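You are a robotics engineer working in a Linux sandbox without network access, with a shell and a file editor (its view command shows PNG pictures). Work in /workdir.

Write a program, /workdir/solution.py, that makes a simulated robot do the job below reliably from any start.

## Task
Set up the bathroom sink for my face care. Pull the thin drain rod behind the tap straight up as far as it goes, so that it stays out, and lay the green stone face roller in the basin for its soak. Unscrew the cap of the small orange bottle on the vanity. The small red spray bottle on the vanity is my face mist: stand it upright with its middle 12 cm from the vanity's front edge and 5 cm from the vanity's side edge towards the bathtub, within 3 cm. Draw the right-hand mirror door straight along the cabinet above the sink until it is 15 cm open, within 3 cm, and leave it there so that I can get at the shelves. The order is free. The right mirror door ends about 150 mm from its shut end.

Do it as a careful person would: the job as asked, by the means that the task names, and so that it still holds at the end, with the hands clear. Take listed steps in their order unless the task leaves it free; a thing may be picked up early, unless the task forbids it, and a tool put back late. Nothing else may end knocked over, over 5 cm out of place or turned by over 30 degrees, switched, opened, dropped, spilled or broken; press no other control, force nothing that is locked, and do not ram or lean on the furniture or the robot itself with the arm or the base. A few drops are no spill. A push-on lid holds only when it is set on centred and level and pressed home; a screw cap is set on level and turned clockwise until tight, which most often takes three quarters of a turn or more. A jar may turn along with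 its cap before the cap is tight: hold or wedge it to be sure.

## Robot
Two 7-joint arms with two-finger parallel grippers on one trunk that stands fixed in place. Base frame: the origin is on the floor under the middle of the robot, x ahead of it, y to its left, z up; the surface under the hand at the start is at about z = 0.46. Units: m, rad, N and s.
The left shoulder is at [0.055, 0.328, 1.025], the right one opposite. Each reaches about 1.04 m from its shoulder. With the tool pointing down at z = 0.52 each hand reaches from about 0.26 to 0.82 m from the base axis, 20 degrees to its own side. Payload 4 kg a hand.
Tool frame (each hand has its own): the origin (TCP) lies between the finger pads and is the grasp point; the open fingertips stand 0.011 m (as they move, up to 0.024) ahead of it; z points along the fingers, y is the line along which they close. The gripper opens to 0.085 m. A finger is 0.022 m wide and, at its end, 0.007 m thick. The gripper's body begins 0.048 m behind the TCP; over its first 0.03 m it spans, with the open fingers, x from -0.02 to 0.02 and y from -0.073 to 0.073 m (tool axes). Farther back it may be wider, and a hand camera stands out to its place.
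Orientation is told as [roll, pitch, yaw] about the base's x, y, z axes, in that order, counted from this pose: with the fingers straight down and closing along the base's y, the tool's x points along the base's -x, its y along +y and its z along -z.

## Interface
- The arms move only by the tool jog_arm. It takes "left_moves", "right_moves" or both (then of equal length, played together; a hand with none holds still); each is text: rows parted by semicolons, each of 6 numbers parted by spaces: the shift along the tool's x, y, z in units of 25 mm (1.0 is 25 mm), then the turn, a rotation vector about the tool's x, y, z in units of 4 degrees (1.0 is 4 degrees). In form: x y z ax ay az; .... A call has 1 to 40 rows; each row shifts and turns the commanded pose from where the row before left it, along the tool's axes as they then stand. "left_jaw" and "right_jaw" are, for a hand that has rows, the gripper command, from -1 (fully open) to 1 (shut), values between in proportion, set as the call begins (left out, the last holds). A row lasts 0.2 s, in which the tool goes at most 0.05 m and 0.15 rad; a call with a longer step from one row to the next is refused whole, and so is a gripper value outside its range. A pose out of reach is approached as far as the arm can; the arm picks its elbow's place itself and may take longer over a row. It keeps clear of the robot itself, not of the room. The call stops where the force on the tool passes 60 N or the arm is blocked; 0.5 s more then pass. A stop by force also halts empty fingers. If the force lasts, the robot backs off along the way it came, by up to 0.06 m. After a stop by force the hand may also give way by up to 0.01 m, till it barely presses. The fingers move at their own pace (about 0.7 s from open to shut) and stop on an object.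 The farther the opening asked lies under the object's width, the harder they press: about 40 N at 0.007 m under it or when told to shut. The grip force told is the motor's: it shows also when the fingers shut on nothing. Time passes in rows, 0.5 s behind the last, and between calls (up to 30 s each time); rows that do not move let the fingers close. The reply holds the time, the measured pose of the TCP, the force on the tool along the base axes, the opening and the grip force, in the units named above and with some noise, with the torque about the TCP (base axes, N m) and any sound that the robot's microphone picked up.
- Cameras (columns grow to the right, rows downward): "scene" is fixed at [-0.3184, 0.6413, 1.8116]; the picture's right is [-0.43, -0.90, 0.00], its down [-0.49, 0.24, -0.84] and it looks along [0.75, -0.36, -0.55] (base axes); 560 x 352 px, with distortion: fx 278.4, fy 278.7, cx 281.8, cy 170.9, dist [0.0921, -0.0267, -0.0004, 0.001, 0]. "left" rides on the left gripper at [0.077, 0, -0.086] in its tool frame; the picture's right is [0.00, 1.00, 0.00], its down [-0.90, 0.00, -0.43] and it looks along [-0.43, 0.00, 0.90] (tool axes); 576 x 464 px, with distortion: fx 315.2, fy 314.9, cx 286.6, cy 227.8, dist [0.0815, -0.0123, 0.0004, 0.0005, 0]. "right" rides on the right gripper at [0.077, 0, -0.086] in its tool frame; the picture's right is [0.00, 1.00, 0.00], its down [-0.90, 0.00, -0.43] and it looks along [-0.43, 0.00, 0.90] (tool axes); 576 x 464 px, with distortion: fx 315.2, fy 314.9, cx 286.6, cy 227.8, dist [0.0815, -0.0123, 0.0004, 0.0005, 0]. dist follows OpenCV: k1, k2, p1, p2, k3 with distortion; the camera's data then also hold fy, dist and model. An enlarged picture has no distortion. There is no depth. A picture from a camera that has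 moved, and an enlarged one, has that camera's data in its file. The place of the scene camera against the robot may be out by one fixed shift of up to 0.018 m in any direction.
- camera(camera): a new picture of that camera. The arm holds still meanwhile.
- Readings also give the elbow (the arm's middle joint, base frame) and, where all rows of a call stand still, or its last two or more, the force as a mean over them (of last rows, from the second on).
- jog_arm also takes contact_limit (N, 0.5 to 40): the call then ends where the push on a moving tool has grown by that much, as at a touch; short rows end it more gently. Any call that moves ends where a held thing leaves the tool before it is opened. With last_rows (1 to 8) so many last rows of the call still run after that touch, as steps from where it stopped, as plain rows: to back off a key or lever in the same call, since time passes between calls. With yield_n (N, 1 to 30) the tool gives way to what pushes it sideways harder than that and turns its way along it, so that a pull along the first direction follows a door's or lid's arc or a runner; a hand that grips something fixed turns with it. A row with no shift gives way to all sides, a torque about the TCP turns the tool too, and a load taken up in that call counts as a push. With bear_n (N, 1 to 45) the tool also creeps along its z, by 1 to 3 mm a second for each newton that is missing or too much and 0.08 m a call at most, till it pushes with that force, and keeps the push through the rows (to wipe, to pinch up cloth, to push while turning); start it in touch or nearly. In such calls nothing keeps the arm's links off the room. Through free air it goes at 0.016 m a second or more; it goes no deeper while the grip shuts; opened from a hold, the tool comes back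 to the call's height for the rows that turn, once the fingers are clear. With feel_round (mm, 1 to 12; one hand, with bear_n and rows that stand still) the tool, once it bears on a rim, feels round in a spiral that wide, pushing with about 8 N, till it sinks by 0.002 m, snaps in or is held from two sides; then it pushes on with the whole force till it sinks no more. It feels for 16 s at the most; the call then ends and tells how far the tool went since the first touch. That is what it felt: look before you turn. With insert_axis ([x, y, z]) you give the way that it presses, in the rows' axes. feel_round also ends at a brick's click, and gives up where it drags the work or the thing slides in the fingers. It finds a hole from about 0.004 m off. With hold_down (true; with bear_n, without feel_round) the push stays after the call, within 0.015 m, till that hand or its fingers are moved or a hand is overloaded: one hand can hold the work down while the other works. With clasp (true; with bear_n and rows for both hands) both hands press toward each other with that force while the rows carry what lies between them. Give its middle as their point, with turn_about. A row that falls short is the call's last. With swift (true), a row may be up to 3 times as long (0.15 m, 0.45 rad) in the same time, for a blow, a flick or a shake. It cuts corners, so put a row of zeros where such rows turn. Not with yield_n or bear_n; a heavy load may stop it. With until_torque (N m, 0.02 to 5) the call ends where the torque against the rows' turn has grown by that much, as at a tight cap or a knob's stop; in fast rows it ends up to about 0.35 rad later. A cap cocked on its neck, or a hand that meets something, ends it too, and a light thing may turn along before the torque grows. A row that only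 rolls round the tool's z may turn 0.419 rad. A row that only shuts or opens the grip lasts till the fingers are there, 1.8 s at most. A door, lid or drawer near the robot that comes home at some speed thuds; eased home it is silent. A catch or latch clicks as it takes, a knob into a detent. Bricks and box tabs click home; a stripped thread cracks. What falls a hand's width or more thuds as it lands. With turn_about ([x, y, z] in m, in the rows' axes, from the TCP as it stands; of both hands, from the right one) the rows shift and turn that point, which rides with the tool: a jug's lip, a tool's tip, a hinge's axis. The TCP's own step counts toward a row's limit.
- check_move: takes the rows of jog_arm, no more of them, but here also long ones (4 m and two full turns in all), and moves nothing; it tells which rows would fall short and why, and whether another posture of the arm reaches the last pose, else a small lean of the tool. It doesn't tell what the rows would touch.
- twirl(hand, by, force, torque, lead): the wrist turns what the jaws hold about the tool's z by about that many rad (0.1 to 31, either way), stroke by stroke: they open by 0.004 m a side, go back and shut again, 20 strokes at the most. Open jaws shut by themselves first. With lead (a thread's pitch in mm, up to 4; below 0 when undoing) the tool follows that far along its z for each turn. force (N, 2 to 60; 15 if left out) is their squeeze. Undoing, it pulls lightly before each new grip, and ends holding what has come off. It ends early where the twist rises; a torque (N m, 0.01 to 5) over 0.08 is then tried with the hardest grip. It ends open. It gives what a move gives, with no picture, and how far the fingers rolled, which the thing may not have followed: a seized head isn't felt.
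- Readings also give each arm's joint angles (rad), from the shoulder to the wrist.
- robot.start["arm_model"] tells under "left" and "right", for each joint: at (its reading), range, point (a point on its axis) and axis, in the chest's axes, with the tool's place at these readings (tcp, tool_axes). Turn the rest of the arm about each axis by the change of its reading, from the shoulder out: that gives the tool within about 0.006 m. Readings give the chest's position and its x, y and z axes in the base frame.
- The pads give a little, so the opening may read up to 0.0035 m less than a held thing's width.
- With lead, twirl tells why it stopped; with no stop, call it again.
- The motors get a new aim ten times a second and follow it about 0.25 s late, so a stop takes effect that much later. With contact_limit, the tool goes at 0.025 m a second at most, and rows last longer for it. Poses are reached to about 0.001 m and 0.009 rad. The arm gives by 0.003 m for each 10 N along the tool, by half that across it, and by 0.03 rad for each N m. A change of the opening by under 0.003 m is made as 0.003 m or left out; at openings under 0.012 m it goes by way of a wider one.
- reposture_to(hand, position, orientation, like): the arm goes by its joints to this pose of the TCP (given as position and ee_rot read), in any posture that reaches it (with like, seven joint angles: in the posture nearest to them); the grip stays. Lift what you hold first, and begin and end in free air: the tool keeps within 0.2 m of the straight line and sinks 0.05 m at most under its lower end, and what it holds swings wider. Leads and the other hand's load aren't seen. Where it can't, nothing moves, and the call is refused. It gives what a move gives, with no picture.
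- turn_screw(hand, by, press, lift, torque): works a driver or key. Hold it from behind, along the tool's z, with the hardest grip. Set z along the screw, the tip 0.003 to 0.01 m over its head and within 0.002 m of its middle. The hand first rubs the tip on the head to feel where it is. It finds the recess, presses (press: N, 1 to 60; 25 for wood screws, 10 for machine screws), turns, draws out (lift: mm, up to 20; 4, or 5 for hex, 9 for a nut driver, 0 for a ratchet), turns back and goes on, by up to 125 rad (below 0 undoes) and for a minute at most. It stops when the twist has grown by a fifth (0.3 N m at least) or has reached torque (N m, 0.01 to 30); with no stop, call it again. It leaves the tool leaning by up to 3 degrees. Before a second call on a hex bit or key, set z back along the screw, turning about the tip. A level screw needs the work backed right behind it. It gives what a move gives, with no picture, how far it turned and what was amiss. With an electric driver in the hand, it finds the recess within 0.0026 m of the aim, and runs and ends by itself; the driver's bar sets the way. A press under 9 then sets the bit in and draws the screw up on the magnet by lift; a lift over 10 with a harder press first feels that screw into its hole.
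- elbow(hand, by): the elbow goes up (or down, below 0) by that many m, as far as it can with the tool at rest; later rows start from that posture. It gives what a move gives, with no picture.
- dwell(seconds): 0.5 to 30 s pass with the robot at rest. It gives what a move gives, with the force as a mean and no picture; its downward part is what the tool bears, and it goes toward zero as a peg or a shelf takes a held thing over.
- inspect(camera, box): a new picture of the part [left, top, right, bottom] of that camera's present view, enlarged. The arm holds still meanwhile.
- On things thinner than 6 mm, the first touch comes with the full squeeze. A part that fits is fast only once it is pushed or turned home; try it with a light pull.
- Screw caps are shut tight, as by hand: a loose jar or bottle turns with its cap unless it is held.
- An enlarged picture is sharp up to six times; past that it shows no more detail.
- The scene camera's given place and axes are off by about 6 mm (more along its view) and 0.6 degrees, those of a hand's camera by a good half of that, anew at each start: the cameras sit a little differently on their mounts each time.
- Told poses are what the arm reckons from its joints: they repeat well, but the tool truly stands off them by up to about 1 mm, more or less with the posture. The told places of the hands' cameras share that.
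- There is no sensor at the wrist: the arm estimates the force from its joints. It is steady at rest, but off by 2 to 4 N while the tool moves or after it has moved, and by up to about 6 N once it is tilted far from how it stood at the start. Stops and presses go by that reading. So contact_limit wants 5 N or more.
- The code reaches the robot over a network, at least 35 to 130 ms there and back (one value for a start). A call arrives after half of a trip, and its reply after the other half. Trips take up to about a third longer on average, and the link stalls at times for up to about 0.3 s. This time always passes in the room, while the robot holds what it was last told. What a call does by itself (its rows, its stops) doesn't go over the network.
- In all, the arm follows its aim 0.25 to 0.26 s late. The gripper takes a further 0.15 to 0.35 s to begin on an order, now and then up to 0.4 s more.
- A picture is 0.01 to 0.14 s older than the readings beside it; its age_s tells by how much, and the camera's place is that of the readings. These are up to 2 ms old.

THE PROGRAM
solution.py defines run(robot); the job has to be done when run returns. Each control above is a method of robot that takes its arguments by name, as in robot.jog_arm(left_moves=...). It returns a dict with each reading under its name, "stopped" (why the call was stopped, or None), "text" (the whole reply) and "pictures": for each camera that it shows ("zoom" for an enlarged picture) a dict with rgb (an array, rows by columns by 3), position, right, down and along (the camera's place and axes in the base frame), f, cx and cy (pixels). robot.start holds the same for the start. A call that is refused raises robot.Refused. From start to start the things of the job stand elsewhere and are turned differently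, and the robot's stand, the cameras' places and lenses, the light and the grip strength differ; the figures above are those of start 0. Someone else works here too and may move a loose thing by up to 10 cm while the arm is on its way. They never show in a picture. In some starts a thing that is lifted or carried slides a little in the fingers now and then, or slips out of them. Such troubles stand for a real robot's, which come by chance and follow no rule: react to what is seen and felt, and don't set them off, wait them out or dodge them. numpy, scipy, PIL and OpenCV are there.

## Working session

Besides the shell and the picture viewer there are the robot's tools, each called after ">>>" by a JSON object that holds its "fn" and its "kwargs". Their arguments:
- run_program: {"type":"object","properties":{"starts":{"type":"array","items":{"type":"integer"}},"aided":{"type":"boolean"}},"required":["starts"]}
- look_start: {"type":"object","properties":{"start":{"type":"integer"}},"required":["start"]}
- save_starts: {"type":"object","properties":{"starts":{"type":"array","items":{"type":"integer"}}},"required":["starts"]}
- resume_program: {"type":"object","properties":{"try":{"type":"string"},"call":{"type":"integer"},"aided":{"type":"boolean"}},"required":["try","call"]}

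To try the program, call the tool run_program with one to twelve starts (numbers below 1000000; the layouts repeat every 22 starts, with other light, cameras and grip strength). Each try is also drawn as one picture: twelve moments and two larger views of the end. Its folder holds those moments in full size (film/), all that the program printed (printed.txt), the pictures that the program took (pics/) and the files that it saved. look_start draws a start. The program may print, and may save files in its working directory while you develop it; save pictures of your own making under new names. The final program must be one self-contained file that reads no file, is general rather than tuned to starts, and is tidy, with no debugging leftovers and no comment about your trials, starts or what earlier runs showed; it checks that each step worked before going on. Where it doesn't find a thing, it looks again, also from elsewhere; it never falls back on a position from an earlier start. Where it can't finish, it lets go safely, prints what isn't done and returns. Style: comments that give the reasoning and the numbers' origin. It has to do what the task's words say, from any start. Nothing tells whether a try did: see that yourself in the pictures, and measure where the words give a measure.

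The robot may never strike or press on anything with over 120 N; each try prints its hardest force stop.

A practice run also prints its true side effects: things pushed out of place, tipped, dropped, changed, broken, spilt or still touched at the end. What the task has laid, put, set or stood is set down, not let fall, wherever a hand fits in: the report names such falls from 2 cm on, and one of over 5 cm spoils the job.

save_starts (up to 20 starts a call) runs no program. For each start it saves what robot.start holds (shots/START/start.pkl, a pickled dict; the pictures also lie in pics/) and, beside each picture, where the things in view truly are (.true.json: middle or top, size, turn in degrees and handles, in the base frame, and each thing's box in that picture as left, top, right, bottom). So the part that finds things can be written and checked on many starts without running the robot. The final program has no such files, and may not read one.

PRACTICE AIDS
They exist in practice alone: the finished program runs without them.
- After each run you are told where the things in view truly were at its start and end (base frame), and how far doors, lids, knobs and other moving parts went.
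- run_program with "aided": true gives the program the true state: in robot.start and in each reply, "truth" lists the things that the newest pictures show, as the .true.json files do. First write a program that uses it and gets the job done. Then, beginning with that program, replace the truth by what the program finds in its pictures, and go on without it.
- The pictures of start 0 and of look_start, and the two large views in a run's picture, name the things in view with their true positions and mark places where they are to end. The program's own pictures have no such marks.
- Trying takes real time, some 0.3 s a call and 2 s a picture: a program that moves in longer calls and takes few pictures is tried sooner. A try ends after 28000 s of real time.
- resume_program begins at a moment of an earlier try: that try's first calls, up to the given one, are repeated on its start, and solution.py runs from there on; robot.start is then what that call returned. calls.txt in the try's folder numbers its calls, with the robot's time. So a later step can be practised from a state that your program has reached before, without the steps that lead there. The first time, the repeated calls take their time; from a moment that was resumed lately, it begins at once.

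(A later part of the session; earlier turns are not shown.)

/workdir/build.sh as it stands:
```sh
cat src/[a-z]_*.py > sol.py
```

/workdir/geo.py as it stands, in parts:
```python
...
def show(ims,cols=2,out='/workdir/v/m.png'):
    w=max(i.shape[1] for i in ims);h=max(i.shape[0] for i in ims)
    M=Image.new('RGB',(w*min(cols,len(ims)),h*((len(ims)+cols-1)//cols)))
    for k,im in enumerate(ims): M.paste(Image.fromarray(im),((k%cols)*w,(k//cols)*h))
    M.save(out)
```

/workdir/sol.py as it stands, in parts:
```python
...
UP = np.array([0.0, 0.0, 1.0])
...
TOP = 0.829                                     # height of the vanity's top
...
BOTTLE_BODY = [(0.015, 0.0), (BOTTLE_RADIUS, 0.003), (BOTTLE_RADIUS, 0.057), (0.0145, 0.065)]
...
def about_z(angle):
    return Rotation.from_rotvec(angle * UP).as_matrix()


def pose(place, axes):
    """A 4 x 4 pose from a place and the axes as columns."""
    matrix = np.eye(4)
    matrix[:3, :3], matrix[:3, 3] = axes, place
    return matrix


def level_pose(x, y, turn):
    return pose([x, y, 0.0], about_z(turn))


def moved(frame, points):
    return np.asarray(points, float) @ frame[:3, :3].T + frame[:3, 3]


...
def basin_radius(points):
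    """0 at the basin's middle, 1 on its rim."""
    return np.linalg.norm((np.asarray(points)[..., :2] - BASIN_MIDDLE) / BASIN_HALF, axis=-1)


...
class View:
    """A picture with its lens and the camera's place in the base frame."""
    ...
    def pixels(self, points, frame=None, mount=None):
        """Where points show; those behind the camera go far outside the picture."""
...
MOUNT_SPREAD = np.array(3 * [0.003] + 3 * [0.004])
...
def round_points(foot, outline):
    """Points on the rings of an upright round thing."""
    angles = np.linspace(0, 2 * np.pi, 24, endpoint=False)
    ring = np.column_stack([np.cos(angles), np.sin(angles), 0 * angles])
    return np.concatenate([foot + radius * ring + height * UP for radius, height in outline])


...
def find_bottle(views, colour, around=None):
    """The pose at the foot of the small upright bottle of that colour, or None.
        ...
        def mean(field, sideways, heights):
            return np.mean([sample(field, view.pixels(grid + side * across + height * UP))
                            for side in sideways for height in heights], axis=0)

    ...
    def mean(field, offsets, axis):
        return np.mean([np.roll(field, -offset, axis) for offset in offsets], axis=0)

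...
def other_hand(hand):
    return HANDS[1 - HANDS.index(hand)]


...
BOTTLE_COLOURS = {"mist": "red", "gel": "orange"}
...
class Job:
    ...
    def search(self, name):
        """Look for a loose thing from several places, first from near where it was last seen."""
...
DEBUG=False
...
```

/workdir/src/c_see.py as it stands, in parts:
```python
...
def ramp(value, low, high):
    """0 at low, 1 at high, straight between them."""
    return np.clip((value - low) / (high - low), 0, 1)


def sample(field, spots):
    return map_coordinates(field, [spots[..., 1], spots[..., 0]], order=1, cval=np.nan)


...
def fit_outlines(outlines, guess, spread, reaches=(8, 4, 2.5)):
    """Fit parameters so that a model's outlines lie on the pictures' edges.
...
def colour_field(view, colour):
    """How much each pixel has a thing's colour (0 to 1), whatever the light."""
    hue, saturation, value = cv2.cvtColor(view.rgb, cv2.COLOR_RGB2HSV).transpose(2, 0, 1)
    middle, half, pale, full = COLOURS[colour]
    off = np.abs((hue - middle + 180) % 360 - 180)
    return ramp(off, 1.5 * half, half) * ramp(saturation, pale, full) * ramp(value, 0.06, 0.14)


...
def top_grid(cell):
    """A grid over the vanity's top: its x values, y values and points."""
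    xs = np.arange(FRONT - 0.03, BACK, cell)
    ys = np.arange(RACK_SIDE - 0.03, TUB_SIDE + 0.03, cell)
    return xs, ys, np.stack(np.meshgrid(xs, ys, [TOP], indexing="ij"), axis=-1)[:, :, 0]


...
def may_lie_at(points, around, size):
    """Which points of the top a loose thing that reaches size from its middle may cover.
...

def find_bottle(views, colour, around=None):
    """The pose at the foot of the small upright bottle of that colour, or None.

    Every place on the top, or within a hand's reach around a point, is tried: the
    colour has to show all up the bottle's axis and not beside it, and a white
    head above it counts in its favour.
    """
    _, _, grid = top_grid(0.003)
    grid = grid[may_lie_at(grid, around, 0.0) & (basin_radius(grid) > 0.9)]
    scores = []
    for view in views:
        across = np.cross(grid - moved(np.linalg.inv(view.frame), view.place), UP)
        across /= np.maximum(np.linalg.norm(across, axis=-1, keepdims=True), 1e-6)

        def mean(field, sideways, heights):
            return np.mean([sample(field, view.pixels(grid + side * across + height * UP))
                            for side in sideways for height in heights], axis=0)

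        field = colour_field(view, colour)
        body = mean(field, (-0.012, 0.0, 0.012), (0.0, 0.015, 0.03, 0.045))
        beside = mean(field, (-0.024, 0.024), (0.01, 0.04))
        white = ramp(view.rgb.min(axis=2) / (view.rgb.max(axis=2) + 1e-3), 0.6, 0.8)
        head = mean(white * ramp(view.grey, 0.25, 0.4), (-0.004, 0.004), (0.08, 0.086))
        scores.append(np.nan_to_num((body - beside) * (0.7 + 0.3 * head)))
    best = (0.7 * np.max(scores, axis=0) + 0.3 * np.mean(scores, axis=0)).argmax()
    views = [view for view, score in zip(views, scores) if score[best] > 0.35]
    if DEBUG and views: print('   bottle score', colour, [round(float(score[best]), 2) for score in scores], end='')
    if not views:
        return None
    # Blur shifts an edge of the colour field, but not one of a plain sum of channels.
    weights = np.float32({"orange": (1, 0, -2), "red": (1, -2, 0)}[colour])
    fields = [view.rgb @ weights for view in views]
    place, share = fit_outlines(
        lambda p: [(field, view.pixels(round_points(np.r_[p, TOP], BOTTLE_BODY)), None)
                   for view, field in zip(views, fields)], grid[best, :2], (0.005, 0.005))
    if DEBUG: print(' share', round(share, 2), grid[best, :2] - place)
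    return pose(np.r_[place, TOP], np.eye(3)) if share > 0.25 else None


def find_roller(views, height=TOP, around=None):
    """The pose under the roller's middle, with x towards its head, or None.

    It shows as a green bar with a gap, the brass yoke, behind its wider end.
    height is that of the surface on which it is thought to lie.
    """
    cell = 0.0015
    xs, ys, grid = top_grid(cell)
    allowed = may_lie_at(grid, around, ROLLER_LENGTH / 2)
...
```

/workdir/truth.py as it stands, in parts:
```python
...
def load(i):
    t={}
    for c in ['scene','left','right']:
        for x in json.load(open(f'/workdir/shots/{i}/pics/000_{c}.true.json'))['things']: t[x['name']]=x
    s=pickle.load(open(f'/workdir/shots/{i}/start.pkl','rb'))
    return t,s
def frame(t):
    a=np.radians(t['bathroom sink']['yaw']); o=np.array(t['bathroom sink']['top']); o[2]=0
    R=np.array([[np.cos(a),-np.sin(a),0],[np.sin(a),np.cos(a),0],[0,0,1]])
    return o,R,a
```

```bash
cd /workdir
cat truth.py geo.py | head -70; head -12 runs/015_start1/printed.txt; grep -c camera runs/015_start1/calls.txt; ls runs/015_start1/pics/*.png | wc -l; grep -h "^mount\|^vanity" runs/015_start{1,6,11}/printed.txt runs/014_start3/printed.txt | cut -c1-130; ls runs
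```

```text
import json,pickle,numpy as np
def load(i):
    t={}
    for c in ['scene','left','right']:
        for x in json.load(open(f'/workdir/shots/{i}/pics/000_{c}.true.json'))['things']: t[x['name']]=x
    s=pickle.load(open(f'/workdir/shots/{i}/start.pkl','rb'))
    return t,s
def frame(t):
    a=np.radians(t['bathroom sink']['yaw']); o=np.array(t['bathroom sink']['top']); o[2]=0
    R=np.array([[np.cos(a),-np.sin(a),0],[np.sin(a),np.cos(a),0],[0,0,1]])
    return o,R,a
import numpy as np, json, cv2, re
from PIL import Image
from truth import load,frame
np.set_printoptions(precision=4,suppress=True,linewidth=200)
def pic(path,start=None):
    """picture with camera in vanity frame (if start given)"""
    d=json.load(open(path[:-4]+'.json')); d['rgb']=np.array(Image.open(path).convert('RGB'))
    for k in ['position','right','down','along']: d[k]=np.array(d[k],float)
    if start is None:
        m=re.search(r'start(\d+)',path) or re.search(r'shots/(\d+)',path); start=int(m.group(1))
    if start is not False:
        o,R,a=frame(load(start%22)[0])
        d['position']=R.T@(d['position']-o)
        for k in ['right','down','along']: d[k]=R.T@d[k]
    return d
def KD(d): return np.array([[d['f'],0,d['cx']],[0,d.get('fy',d['f']),d['cy']],[0,0,1]]),np.array(d.get('dist',[0]*5),float)
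def proj(d,P):
    P=np.asarray(P,float);Q=(P-d['position'])@np.c_[d['right'],d['down'],d['along']]
    x,y=Q[...,0]/Q[...,2],Q[...,1]/Q[...,2];K,D=KD(d);r=x*x+y*y;g=1+D[0]*r+D[1]*r*r
    u=x*g+2*D[2]*x*y+D[3]*(r+2*x*x);v=y*g+D[2]*(r+2*y*y)+2*D[3]*x*y
    bad=(Q[...,2]<0.01)|(r>2.2)
    return np.where(bad[...,None],-1e4,np.stack([K[0,0]*u+K[0,2],K[1,1]*v+K[1,2]],-1))
def ray(d,px):
    K,D=KD(d);x,y=cv2.undistortPoints(np.array([[px]],float),K,D)[0,0]
    v=x*d['right']+y*d['down']+d['along'];return v/np.linalg.norm(v)
def on(d,px,axis,val):
    v=ray(d,px);return d['position']+v*(val-d['position'][axis])/v[axis]
def tri(*obs):
    A=np.zeros((3,3));b=np.zeros(3)
    for d,px in obs:
        v=ray(d,px);M=np.eye(3)-np.outer(v,v);A+=M;b+=M@d['position']
    p=np.linalg.solve(A,b);return p,[round(float(np.linalg.norm(proj(d,p)-px)),1) for d,px in obs]
def ortho(d,axis,val,ra,rb,res,grid=0.05):
    """rows: ra (first free axis, or z) descending; cols: rb descending"""
    a=np.arange(ra[1],ra[0],-res);b=np.arange(rb[1],rb[0],-res);A,B=np.meshgrid(a,b,indexing='ij');C=np.full_like(A,val)
    P={2:np.stack([A,B,C],-1),0:np.stack([C,B,A],-1),1:np.stack([B,C,A],-1)}[axis]
    m=proj(d,P).astype(np.float32);im=cv2.remap(d['rgb'],m[...,0],m[...,1],cv2.INTER_CUBIC)
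    if grid:
        ov=im.copy()
        for g in np.arange(np.ceil(ra[0]/grid),ra[1]/grid)*grid:
            y=int(round((ra[1]-g)/res));cv2.line(ov,(0,y),(9999,y),(0,0,255),1);cv2.putText(im,f'{g:.2f}',(2,y-2),0,0.4,(255,0,255));cv2.putText(ov,f'{g:.2f}',(2,y-2),0,0.4,(255,0,255))
        for g in np.arange(np.ceil(rb[0]/grid),rb[1]/grid)*grid:
            x=int(round((rb[1]-g)/res));cv2.line(ov,(x,0),(x,9999),(0,0,255),1);cv2.putText(im,f'{g:.2f}',(x+2,12),0,0.4,(255,0,255));cv2.putText(ov,f'{g:.2f}',(x+2,12),0,0.4,(255,0,255))
        im=cv2.addWeighted(im,.7,ov,.3,0)
    return im
def show(ims,cols=2,out='/workdir/v/m.png'):
    w=max(i.shape[1] for i in ims);h=max(i.shape[0] for i in ims)
    M=Image.new('RGB',(w*min(cols,len(ims)),h*((len(ims)+cols-1)//cols)))
    for k,im in enumerate(ims): M.paste(Image.fromarray(im),((k%cols)*w,(k//cols)*h))
    M.save(out)
vanity [0.7189 0.3378 0.7848] mount [-0.001  -0.003  -0.009   0.0025  0.0014  0.009 ] share 0.6938596491228071 match 0.7939591
   bottle score red [0.0, 0.68, 0.0] share 0.55 [0.0027 0.0052]
   seen mist [0.0513 0.2888 0.829 ] err mm [3.2 4.4] t 15.0
   bottle score orange [0.85, 0.0, 0.0] share 0.62 [0.0004 0.0014]
   seen gel [-0.0514 -0.2624  0.829 ] err mm [ 0.6 -2.2] t 15.0
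   roller 0.132 0.026 0.00127
   roller 0.135 0.027 0.00133
   roller 0.135 0.027 0.00141
   seen roller [-0.167 -0.195  0.829] err mm [-0.4 -1.2] t 15.0
FRAME ERR [ 0.0026 -0.0015  0.    ] -0.0006178863137040724
   bar 0.379 [  0.    2.5 -12.5]
GRIP knob [0.1989 0.015  0.885 ] [ 2.1  0.5 -2.5]
23
26
vanity [0.7189 0.3378 0.7848] mount [-0.001  -0.003  -0.009   0.0025  0.0014  0.009 ] share 0.6938596491228071 match 0.7939591
vanity [0.5779 0.4818 0.7888] mount [ 0.0032 -0.0024  0.003   0.004   0.0025 -0.0014] share 0.6583522297808012 match 0.8990988
vanity [ 0.646   0.4289 -0.0009] mount [-0.0001 -0.0002 -0.0057 -0.0059  0.0095 -0.0063] share 0.6983193277310924 match 0.59189343
mount right [-0.0016 -0.0018 -0.0029  0.0004 -0.0002  0.004 ] 0.8548387096774194
vanity [ 0.5955  0.4316 -0.0024] mount [-0.0014 -0.0039 -0.0036 -0.0025  0.002  -0.0033] share 0.6781326781326781 match 0.6936236
mount right [-0.0023 -0.0017  0.0199 -0.0012 -0.0004 -0.0761] 0.5555555555555556
mount right [ 0.0039 -0.0009  0.0004  0.0015 -0.0005  0.0011] 0.768
003_start0
004_start3
005_start11
006_start11
009_start3
010_start0
011_start3
012_start3
013_start3
014_start3
015_start1
015_start11
015_start14
015_start6
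016_start14
017_start14
018_start0
018_start1
018_start11
018_start14
018_start2
018_start3
018_start4
018_start6
019_start14
020_start11
021_start14
022_start11
023_start14
024_start14
025_start14
026_start14
027_start11
```

```bash
cd /workdir && cat > data.py <<'E'
"""labelled hand pictures from aided runs"""
import re,glob,json,numpy as np
from PIL import Image
import sol,truth
from sol import *
def nums(s): return np.array([float(x) for x in re.findall(r'-?\d+\.?\d*(?:e-?\d+)?',s)])
def view(path):
    d=json.load(open(path[:-4]+'.json'));d['rgb']=np.array(Image.open(path).convert('RGB'));return View(d)
def tframe(i):
    t,s=truth.load(i%22);o,R,a=truth.frame(t);return pose(o,R)
def shots(run):
    """(path, view, hand, {name: true xy in the program's frame})"""
    i=int(re.search(r'start(\d+)',run).group(1));TF=tframe(i)
    L=open(run+'/printed.txt').read().split('\n')
    v=[l for l in L if l.startswith('vanity')][0];n=nums(v);F=level_pose(*n[:3])
    times=[float(l.split()[1]) for l in open(run+'/calls.txt') if l.rstrip().endswith('camera')]
    pics=sorted(p for p in glob.glob(run+'/pics/*.png') if '/000_' not in p)
    near=re.search(r'_(left|right)\.',pics[0]).group(1);mounts={near:n[3:9],other_hand(near):np.zeros(6)};best=0.55
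    for l in L:
        if l.startswith('mount '+other_hand(near)):
            m=nums(l)
            if m[6]>best and (abs(m[:6])<3*MOUNT_SPREAD).all(): best=m[6];mounts[other_hand(near)]=m[:6]
    known={'mist':[],'gel':[]}
    for l in L:
        m=re.match(r'\s+seen (mist|gel) \[(.*?)\] err mm \[(.*?)\] t (.*)',l)
        if m: known[m.group(1)].append((float(m.group(4)),nums(m.group(2))[:2]-nums(m.group(3))/1000))
    out=[]
    for p,t in zip(pics,times):
        V=view(p);hand=re.search(r'_(left|right)\.',p).group(1);V.frame=F;V.mount=mounts[hand];lab={}
        for name,k in known.items():
            a=[x for tt,x in k if tt<=t+0.3] or [x for tt,x in k][:1];b=[x for tt,x in k if tt>=t-0.3] or a[-1:]
            if a and np.linalg.norm(a[-1]-b[0])<0.004: lab[name]=a[-1]
        if 'start14' in run and '015' in run and t>560: lab.pop('gel',None)
        out.append((p,V,hand,lab))
    return out
E
cat > t_bot.py <<'E'
from data import *
import sys,pickle,os
runs=sys.argv[1:] or ['runs/014_start3','runs/015_start1','runs/015_start6','runs/015_start11','runs/015_start14']
bad=[];n=0;errs=[];miss=[]
for r in runs:
    last={}
    for p,V,hand,lab in shots(r):
        for name,xy in lab.items():
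            foot=np.r_[xy,TOP];px=V.pixels(round_points(foot,BOTTLE_BODY));col=BOTTLE_COLOURS[name]
            inview=(px>0).all() and (px<[576,464]).all()
            cam=moved(np.linalg.inv(V.frame),V.place);dist=np.linalg.norm(cam-foot-0.03*UP)
            key=(name,tuple(cam.round(2)))
            if key in last: continue
            last[key]=1
            f=find_bottle([V],col)
            e=None if f is None else (f[:2,3]-xy)*1000
            if f is None and not inview: continue
            n+=1
            if e is not None: errs.append((dist,np.linalg.norm(e)))
            if e is None or np.linalg.norm(e)>2+10*dist:
                print(p[5:],name,'dist %.2f'%dist,None if e is None else e.round(1),'inview',inview)
                im=(V.rgb*255).astype(np.uint8).copy();c=px.mean(0).clip(0,[575,463]).astype(int)
                if f is not None:
                    q=V.pixels(round_points(f[:3,3],BOTTLE_BODY))
                    if np.linalg.norm(e)>40: c=q.mean(0).clip(0,[575,463]).astype(int)
                    cv2.polylines(im,[cv2.convexHull(q.astype(np.int32))],True,(0,0,255),1)
                cv2.polylines(im,[cv2.convexHull(px.astype(np.int32))],True,(0,255,0),1)
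                h=int(max(40,np.ptp(px,axis=0).max()*0.8));h=min(h,200)
                im=cv2.copyMakeBorder(im,h,h,h,h,0)[c[1]:c[1]+2*h,c[0]:c[0]+2*h];im=cv2.resize(im,(220,220),interpolation=cv2.INTER_CUBIC)
                cv2.putText(im,p[9:].replace('/pics/',' ')[5:-4],(2,12),0,0.4,(0,255,255));bad.append(im)
errs=np.array(errs);print(n,'cases',len(errs),'found; close (<0.25) err pct',np.percentile(errs[errs[:,0]<0.25,1],[50,90,100]).round(1),'far',np.percentile(errs[errs[:,0]>=0.25,1],[50,90,100]).round(1))
import geo
if bad: geo.show(bad[:42],7)
E
sh build.sh; python3 t_bot.py
```

```text
015_start1/pics/006_left.png gel dist 0.58 [214.4 490.1] inview False
015_start1/pics/087_left.png mist dist 0.22 None inview True
015_start1/pics/100_left.png mist dist 0.21 [ 4.5 -0.2] inview True
015_start1/pics/112_left.png mist dist 0.21 [ 4.3 -1.3] inview True
015_start1/pics/120_left.png mist dist 0.53 [-0.4  7.9] inview True
015_start6/pics/008_left.png mist dist 0.47 [4.4 6.1] inview True
015_start6/pics/008_left.png gel dist 0.57 [273.8 454. ] inview False
015_start6/pics/065_left.png gel dist 0.24 [ 4.8 -3.2] inview True
015_start6/pics/091_left.png mist dist 0.59 None inview True
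015_start6/pics/118_left.png mist dist 0.21 [ 6.8 -0.5] inview True
015_start6/pics/129_left.png mist dist 0.20 [ 6.5 -1.3] inview True
015_start6/pics/131_left.png mist dist 0.19 [ 7.6 -1.5] inview True
015_start6/pics/143_left.png mist dist 0.20 [23.9  3. ] inview True
015_start11/pics/004_left.png gel dist 0.47 [ 1.  -8.4] inview True
015_start11/pics/013_left.png mist dist 0.43 None inview True
015_start11/pics/072_left.png gel dist 0.27 None inview True
015_start11/pics/117_left.png mist dist 0.53 [-5.4 20.4] inview True
015_start11/pics/117_left.png gel dist 0.54 [  1.5 -12.6] inview True
015_start11/pics/122_left.png gel dist 0.20 [  0.3 -22. ] inview True
015_start11/pics/126_left.png gel dist 0.19 [ -1.4 -13.1] inview True
015_start11/pics/129_left.png gel dist 0.18 [ -1.5 -16.2] inview True
015_start11/pics/139_left.png gel dist 0.20 [ -1.3 -12.9] inview True
015_start11/pics/186_left.png gel dist 0.24 [-2.3 -6.7] inview True
015_start11/pics/187_right.png gel dist 0.13 None inview True
015_start11/pics/221_left.png gel dist 0.20 [-0.3 -9.5] inview True
015_start11/pics/223_left.png gel dist 0.18 [ -0.9 -10.8] inview True
015_start11/pics/233_left.png gel dist 0.20 [-0.4 -9.4] inview True
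015_start14/pics/089_right.png mist dist 0.19 None inview True
015_start14/pics/095_right.png mist dist 0.38 [ 1.5 12.1] inview True
015_start14/pics/174_right.png mist dist 0.38 [ 1.7 11.8] inview True
015_start14/pics/209_right.png gel dist 0.18 [-11.1 -15.5] inview True
015_start14/pics/214_right.png gel dist 0.18 [-25.2 -34.3] inview True
015_start14/pics/235_right.png gel dist 0.20 [-3.6 -5.4] inview True
015_start14/pics/262_left.png gel dist 0.13 None inview True
015_start14/pics/325_right.png mist dist 0.71 [ 7.2 14.3] inview True
015_start14/pics/333_right.png mist dist 0.72 [ 8.2 15. ] inview True
015_start14/pics/336_right.png mist dist 0.72 [ 6.9 14.4] inview True
78 cases 71 found; close (<0.25) err pct [ 3.1 16.5 42.5] far [  4.5  17.1 535. ]
```

```bash
cd /workdir && python3 - <<'E'
s=open('src/c_see.py').read()
a=s.index('def find_bottle(');b=s.index('def find_roller(')
new='''def find_bottle(views, colour, around=None):
    """The pose at the foot of the small upright bottle of that colour, or None.

    Every place on the top, or within a hand's reach around a point, is tried: the
    colour has to show all over the bottle's near side and not just beyond its
    outline, and a white head counts in its favour.
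    """
    _, _, grid = top_grid(0.003)
    grid = grid[may_lie_at(grid, around, 0.0) & (basin_radius(grid) > 0.9)]
    fields, scores = [colour_field(view, colour) for view in views], []
    for view, field in zip(views, fields):
        towards = (moved(np.linalg.inv(view.frame), view.place) - grid) * [1, 1, 0]
        towards /= np.maximum(np.linalg.norm(towards, axis=-1, keepdims=True), 1e-6)

        def mean(field, radius, angles, heights):
            """The field's mean on rings round the axis; angle 0 faces the camera."""
            return np.mean([sample(field, view.pixels(
                grid + radius * towards @ about_z(np.radians(angle)) + height * UP))
                for angle in angles for height in heights], axis=0)

        body = mean(field, 0.014, (-80, -30, 30, 80), (0.002, 0.03, 0.057))
        beyond = (mean(field, 0.025, (-45, 0, 45), (0.0,)) + mean(field, 0.024, (-90, 90), (0.03, 0.057))
                  + mean(field, 0.023, (135, 180, 225), (0.068,))) / 3
        white = ramp(view.rgb.min(axis=2) / (view.rgb.max(axis=2) + 1e-3), 0.6, 0.8)
        head = mean(white * ramp(view.grey, 0.25, 0.4), 0.004, (-90, 90), (0.08, 0.086))
        scores.append(np.nan_to_num((body - beyond) * (0.6 + 0.4 * head)))
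    best = (0.7 * np.max(scores, axis=0) + 0.3 * np.mean(scores, axis=0)).argmax()
    fields = [(view, field) for view, field, score in zip(views, fields, scores) if score[best] > 0.35]
    if DEBUG and fields: print('   bottle score', colour, [round(float(score[best]), 2) for score in scores], end='')
    if not fields:
        return None
    if MODE: fields = [(view, view.rgb @ np.float32({"orange": (1, 0, -2), "red": (1, -2, 0)}[colour])) for view, _ in fields]
    place, share = fit_outlines(
        lambda p: [(field, view.pixels(round_points(np.r_[p, TOP], BOTTLE_BODY)), None)
                   for view, field in fields], grid[best, :2], (0.003, 0.003))
    if DEBUG: print(' share', round(share, 2), grid[best, :2] - place)
    return pose(np.r_[place, TOP], np.eye(3)) if share > 0.25 else None
import os;MODE=int(os.environ.get('MODE',0))


'''
open('src/c_see.py','w').write(s[:a]+new+s[b:])
E
sh build.sh; MODE=1 python3 t_bot.py;  MODE=0 python3 t_bot.py
```

```text
015_start1/pics/092_left.png mist dist 0.38 [3.6 9.6] inview True
015_start1/pics/100_left.png mist dist 0.21 [ 4.5 -0.2] inview True
015_start1/pics/102_left.png mist dist 0.19 [ 5.2 -0.4] inview True
015_start1/pics/112_left.png mist dist 0.21 [ 4.3 -1.3] inview True
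015_start1/pics/125_left.png gel dist 0.23 [ 6.8 -4.3] inview True
015_start1/pics/127_left.png gel dist 0.19 None inview True
015_start1/pics/137_left.png gel dist 0.23 [ 4.9 -3.8] inview True
015_start6/pics/006_left.png gel dist 0.45 [  4.3 -11.5] inview True
015_start6/pics/008_left.png mist dist 0.47 [4.4 6.1] inview True
015_start6/pics/065_left.png gel dist 0.24 [ 4.8 -3.2] inview True
015_start6/pics/067_left.png gel dist 0.20 [ 5.5 -3.7] inview True
015_start6/pics/086_left.png gel dist 0.38 [  4.5 -12. ] inview True
015_start6/pics/091_left.png mist dist 0.59 None inview True
015_start6/pics/118_left.png mist dist 0.21 [ 6.8 -0.6] inview True
015_start6/pics/129_left.png mist dist 0.20 [ 6.5 -1.3] inview True
015_start6/pics/131_left.png mist dist 0.19 [ 7.6 -1.5] inview True
015_start6/pics/143_left.png mist dist 0.20 [7.6 1.4] inview True
015_start6/pics/149_left.png mist dist 0.53 None inview True
015_start6/pics/149_left.png gel dist 0.51 [ 1.9 -8.1] inview True
015_start11/pics/004_left.png gel dist 0.47 [ 1.  -8.4] inview True
015_start11/pics/009_left.png mist dist 0.46 None inview True
015_start11/pics/009_left.png gel dist 0.61 [ 84.8 577.6] inview False
015_start11/pics/013_left.png mist dist 0.43 None inview True
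015_start11/pics/072_left.png gel dist 0.27 None inview True
015_start11/pics/099_left.png mist dist 0.23 [ 6.7 -0.5] inview True
015_start11/pics/101_left.png mist dist 0.19 [ 9.1 -0.5] inview True
015_start11/pics/112_left.png mist dist 0.23 [ 7.1 -0.6] inview True
015_start11/pics/117_left.png gel dist 0.54 [  1.5 -12.6] inview True
015_start11/pics/122_left.png gel dist 0.20 [  0.3 -22. ] inview True
015_start11/pics/126_left.png gel dist 0.19 [ -1.4 -13.1] inview True
015_start11/pics/129_left.png gel dist 0.18 [ -1.6 -16.2] inview True
015_start11/pics/139_left.png gel dist 0.20 [ -1.3 -12.9] inview True
015_start11/pics/186_left.png gel dist 0.24 [-2.3 -6.7] inview True
015_start11/pics/187_right.png gel dist 0.13 None inview True
015_start11/pics/221_left.png gel dist 0.20 [-0.3 -9.5] inview True
015_start11/pics/223_left.png gel dist 0.18 [ -0.8 -10.7] inview True
015_start11/pics/233_left.png gel dist 0.20 [-0.4 -9.4] inview True
015_start14/pics/009_right.png gel dist 0.41 [ 1.5 20.2] inview False
015_start14/pics/095_right.png mist dist 0.38 [ 1.5 12.1] inview True
015_start14/pics/174_right.png mist dist 0.38 [ 1.7 11.8] inview True
015_start14/pics/262_left.png gel dist 0.13 None inview True
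015_start14/pics/325_right.png mist dist 0.71 [ 7.5 14.9] inview True
015_start14/pics/333_right.png mist dist 0.72 [ 8.4 15.5] inview True
015_start14/pics/336_right.png mist dist 0.72 [ 7.1 15. ] inview True
77 cases 69 found; close (<0.25) err pct [ 4.5 10.8 22. ] far [  6.9  17.  583.8]
015_start1/pics/064_left.png gel dist 0.23 [-4.8 -0.2] inview False
015_start1/pics/092_left.png mist dist 0.38 [ 3.5 10.7] inview True
015_start1/pics/100_left.png mist dist 0.21 [5.  0.2] inview True
015_start1/pics/102_left.png mist dist 0.19 [ 5.5 -0. ] inview True
015_start1/pics/112_left.png mist dist 0.21 [ 4.9 -0.2] inview True
015_start1/pics/120_left.png mist dist 0.53 [-0.   7.5] inview True
015_start1/pics/137_left.png gel dist 0.23 [ 4.5 -3.7] inview True
015_start6/pics/006_left.png gel dist 0.45 [  4.7 -10.4] inview True
015_start6/pics/008_left.png mist dist 0.47 [3.8 7.4] inview True
015_start6/pics/065_left.png gel dist 0.24 [ 6.  -3.8] inview True
015_start6/pics/067_left.png gel dist 0.20 [ 6.4 -4.4] inview True
015_start6/pics/086_left.png gel dist 0.38 [  4.3 -11.2] inview True
015_start6/pics/091_left.png mist dist 0.59 None inview True
015_start6/pics/118_left.png mist dist 0.21 [7.3 0. ] inview True
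015_start6/pics/129_left.png mist dist 0.20 [ 7.1 -0.8] inview True
015_start6/pics/131_left.png mist dist 0.19 [ 7.8 -1.2] inview True
015_start6/pics/143_left.png mist dist 0.20 [7.9 2.3] inview True
015_start6/pics/149_left.png mist dist 0.53 None inview True
015_start6/pics/149_left.png gel dist 0.51 [ 2.  -8.6] inview True
015_start11/pics/004_left.png gel dist 0.47 [ 0.7 -7.9] inview True
015_start11/pics/009_left.png mist dist 0.46 None inview True
015_start11/pics/009_left.png gel dist 0.61 [ 87.7 581.9] inview False
015_start11/pics/013_left.png mist dist 0.43 None inview True
015_start11/pics/072_left.png gel dist 0.27 None inview True
015_start11/pics/099_left.png mist dist 0.23 [ 8.3 -0.9] inview True
015_start11/pics/101_left.png mist dist 0.19 [10.7  1.5] inview True
015_start11/pics/112_left.png mist dist 0.23 [ 8.6 -0.3] inview True
015_start11/pics/117_left.png mist dist 0.53 None inview True
015_start11/pics/117_left.png gel dist 0.54 [  1.8 -13. ] inview True
015_start11/pics/122_left.png gel dist 0.20 [ -1.8 -20.9] inview True
015_start11/pics/126_left.png gel dist 0.19 [ -0.6 -12.8] inview True
015_start11/pics/129_left.png gel dist 0.18 [ -0.8 -15.9] inview True
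015_start11/pics/139_left.png gel dist 0.20 [ -0.4 -12.6] inview True
015_start11/pics/152_right.png gel dist 0.25 [7.  1.5] inview True
015_start11/pics/186_left.png gel dist 0.24 [-1.8 -6.9] inview True
015_start11/pics/187_right.png gel dist 0.13 None inview True
015_start11/pics/221_left.png gel dist 0.20 [-0.7 -8.9] inview True
015_start11/pics/223_left.png gel dist 0.18 [ -1.2 -10.2] inview True
015_start11/pics/233_left.png gel dist 0.20 [-0.5 -9. ] inview True
015_start14/pics/009_right.png gel dist 0.41 [ 1.5 16.2] inview False
015_start14/pics/095_right.png mist dist 0.38 [ 1.6 14.1] inview True
015_start14/pics/101_right.png mist dist 0.23 [5.6 1. ] inview True
015_start14/pics/143_right.png mist dist 0.23 [5.8 0.9] inview True
015_start14/pics/174_right.png mist dist 0.38 [ 1.5 13.6] inview True
015_start14/pics/201_right.png mist dist 0.54 [3.5 9.1] inview True
015_start14/pics/325_right.png mist dist 0.71 [11.6 28.1] inview True
015_start14/pics/333_right.png mist dist 0.72 [12.  26.4] inview True
015_start14/pics/336_right.png mist dist 0.72 [10.2 26.8] inview True
77 cases 70 found; close (<0.25) err pct [ 5.5 10.7 21. ] far [  8.3  28.8 588.5]
```

View /workdir/v/m.png

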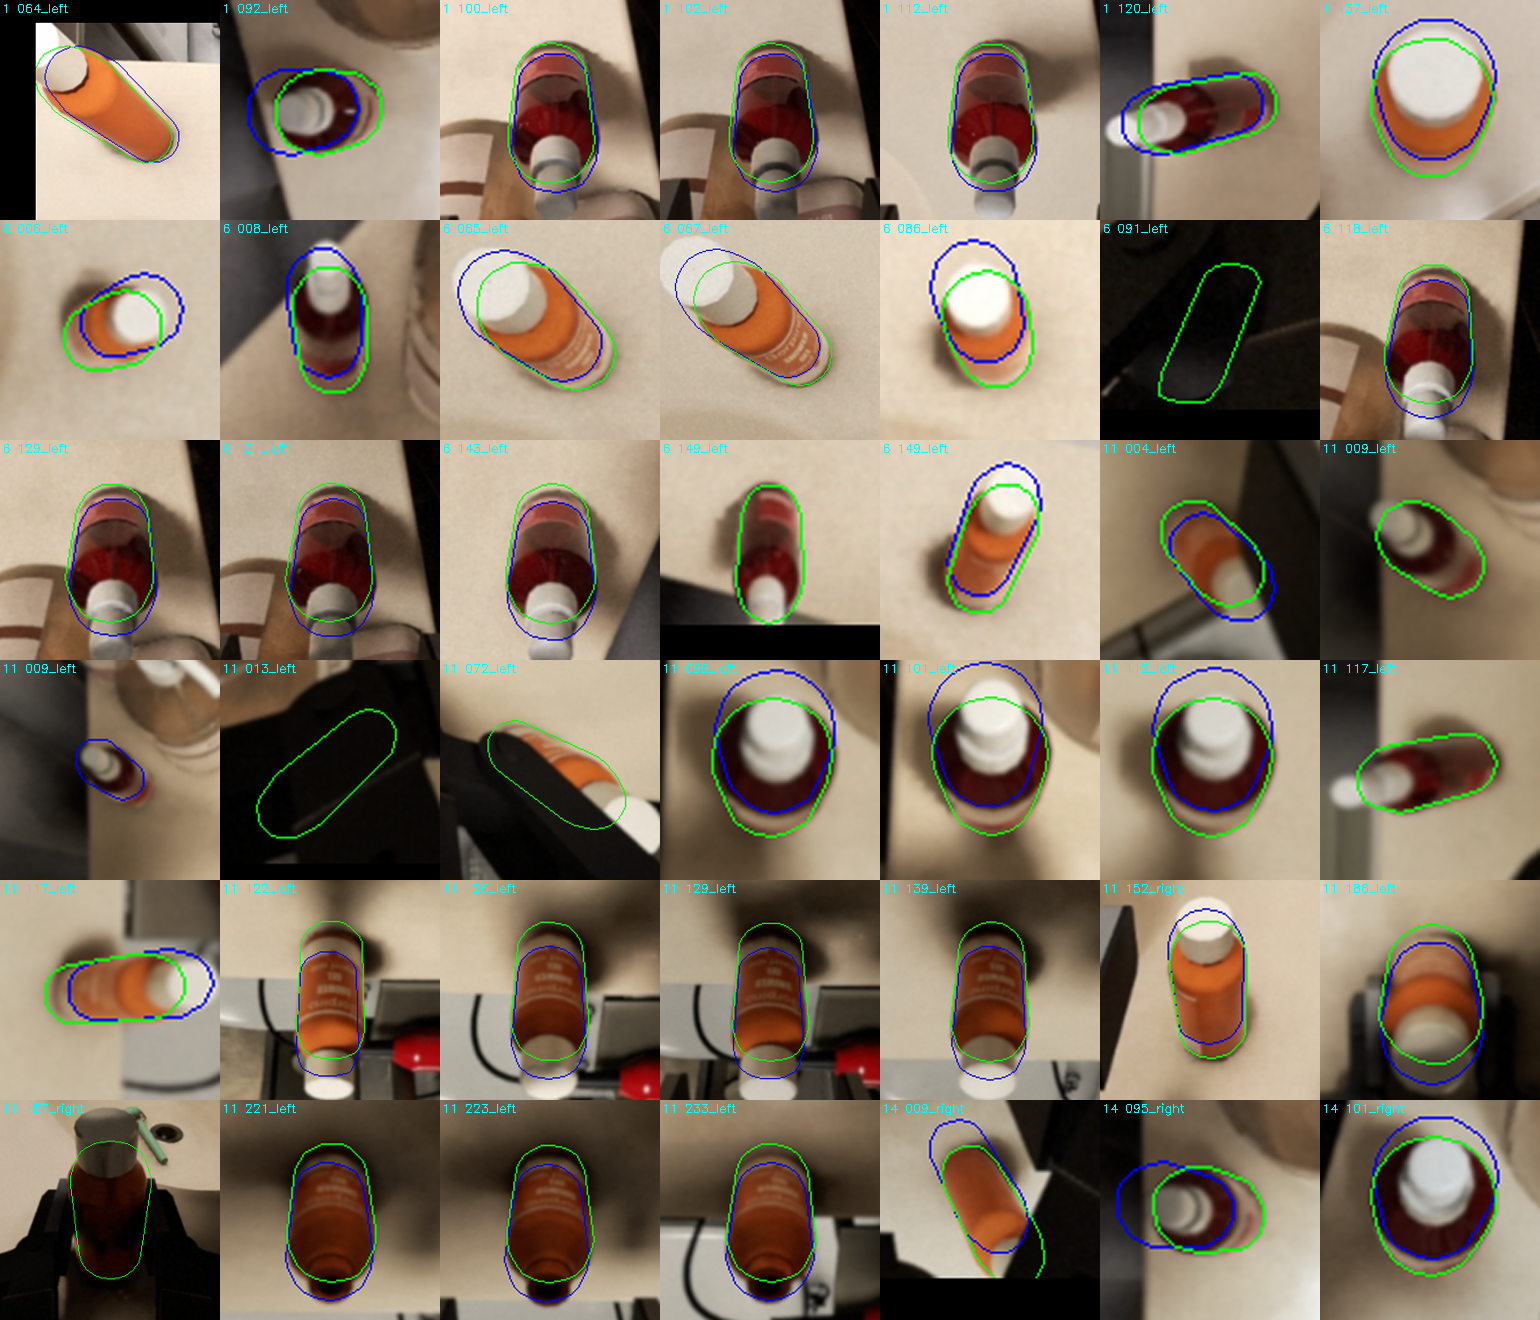

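```bash
cd /workdir && ls && wc -l src/*.py
```

```text
build.sh
data.py
dev_aid.py
dev_rep.py
dev_run.py
geo.py
mont.py
old_f_job.py
pics
runs
shots
sol.py
sol_015.py
solution.py
src
start0
t_bar.py
t_bot.py
t_cap.py
t_coarse.py
t_edges.py
t_fit.py
t_job.py
t_ns.py
t_rep.py
t_side.py
t_van.py
t_wire.py
truth.py
v
x_head.py
x_run.py
xlib.py
   84 src/a_head.py
  101 src/b_geo.py
  341 src/c_see.py
  321 src/d_plan.py
  165 src/e_move.py
  564 src/f_job.py
   29 src/g_run.py
   11 src/y_debug.py
 1616 total
```

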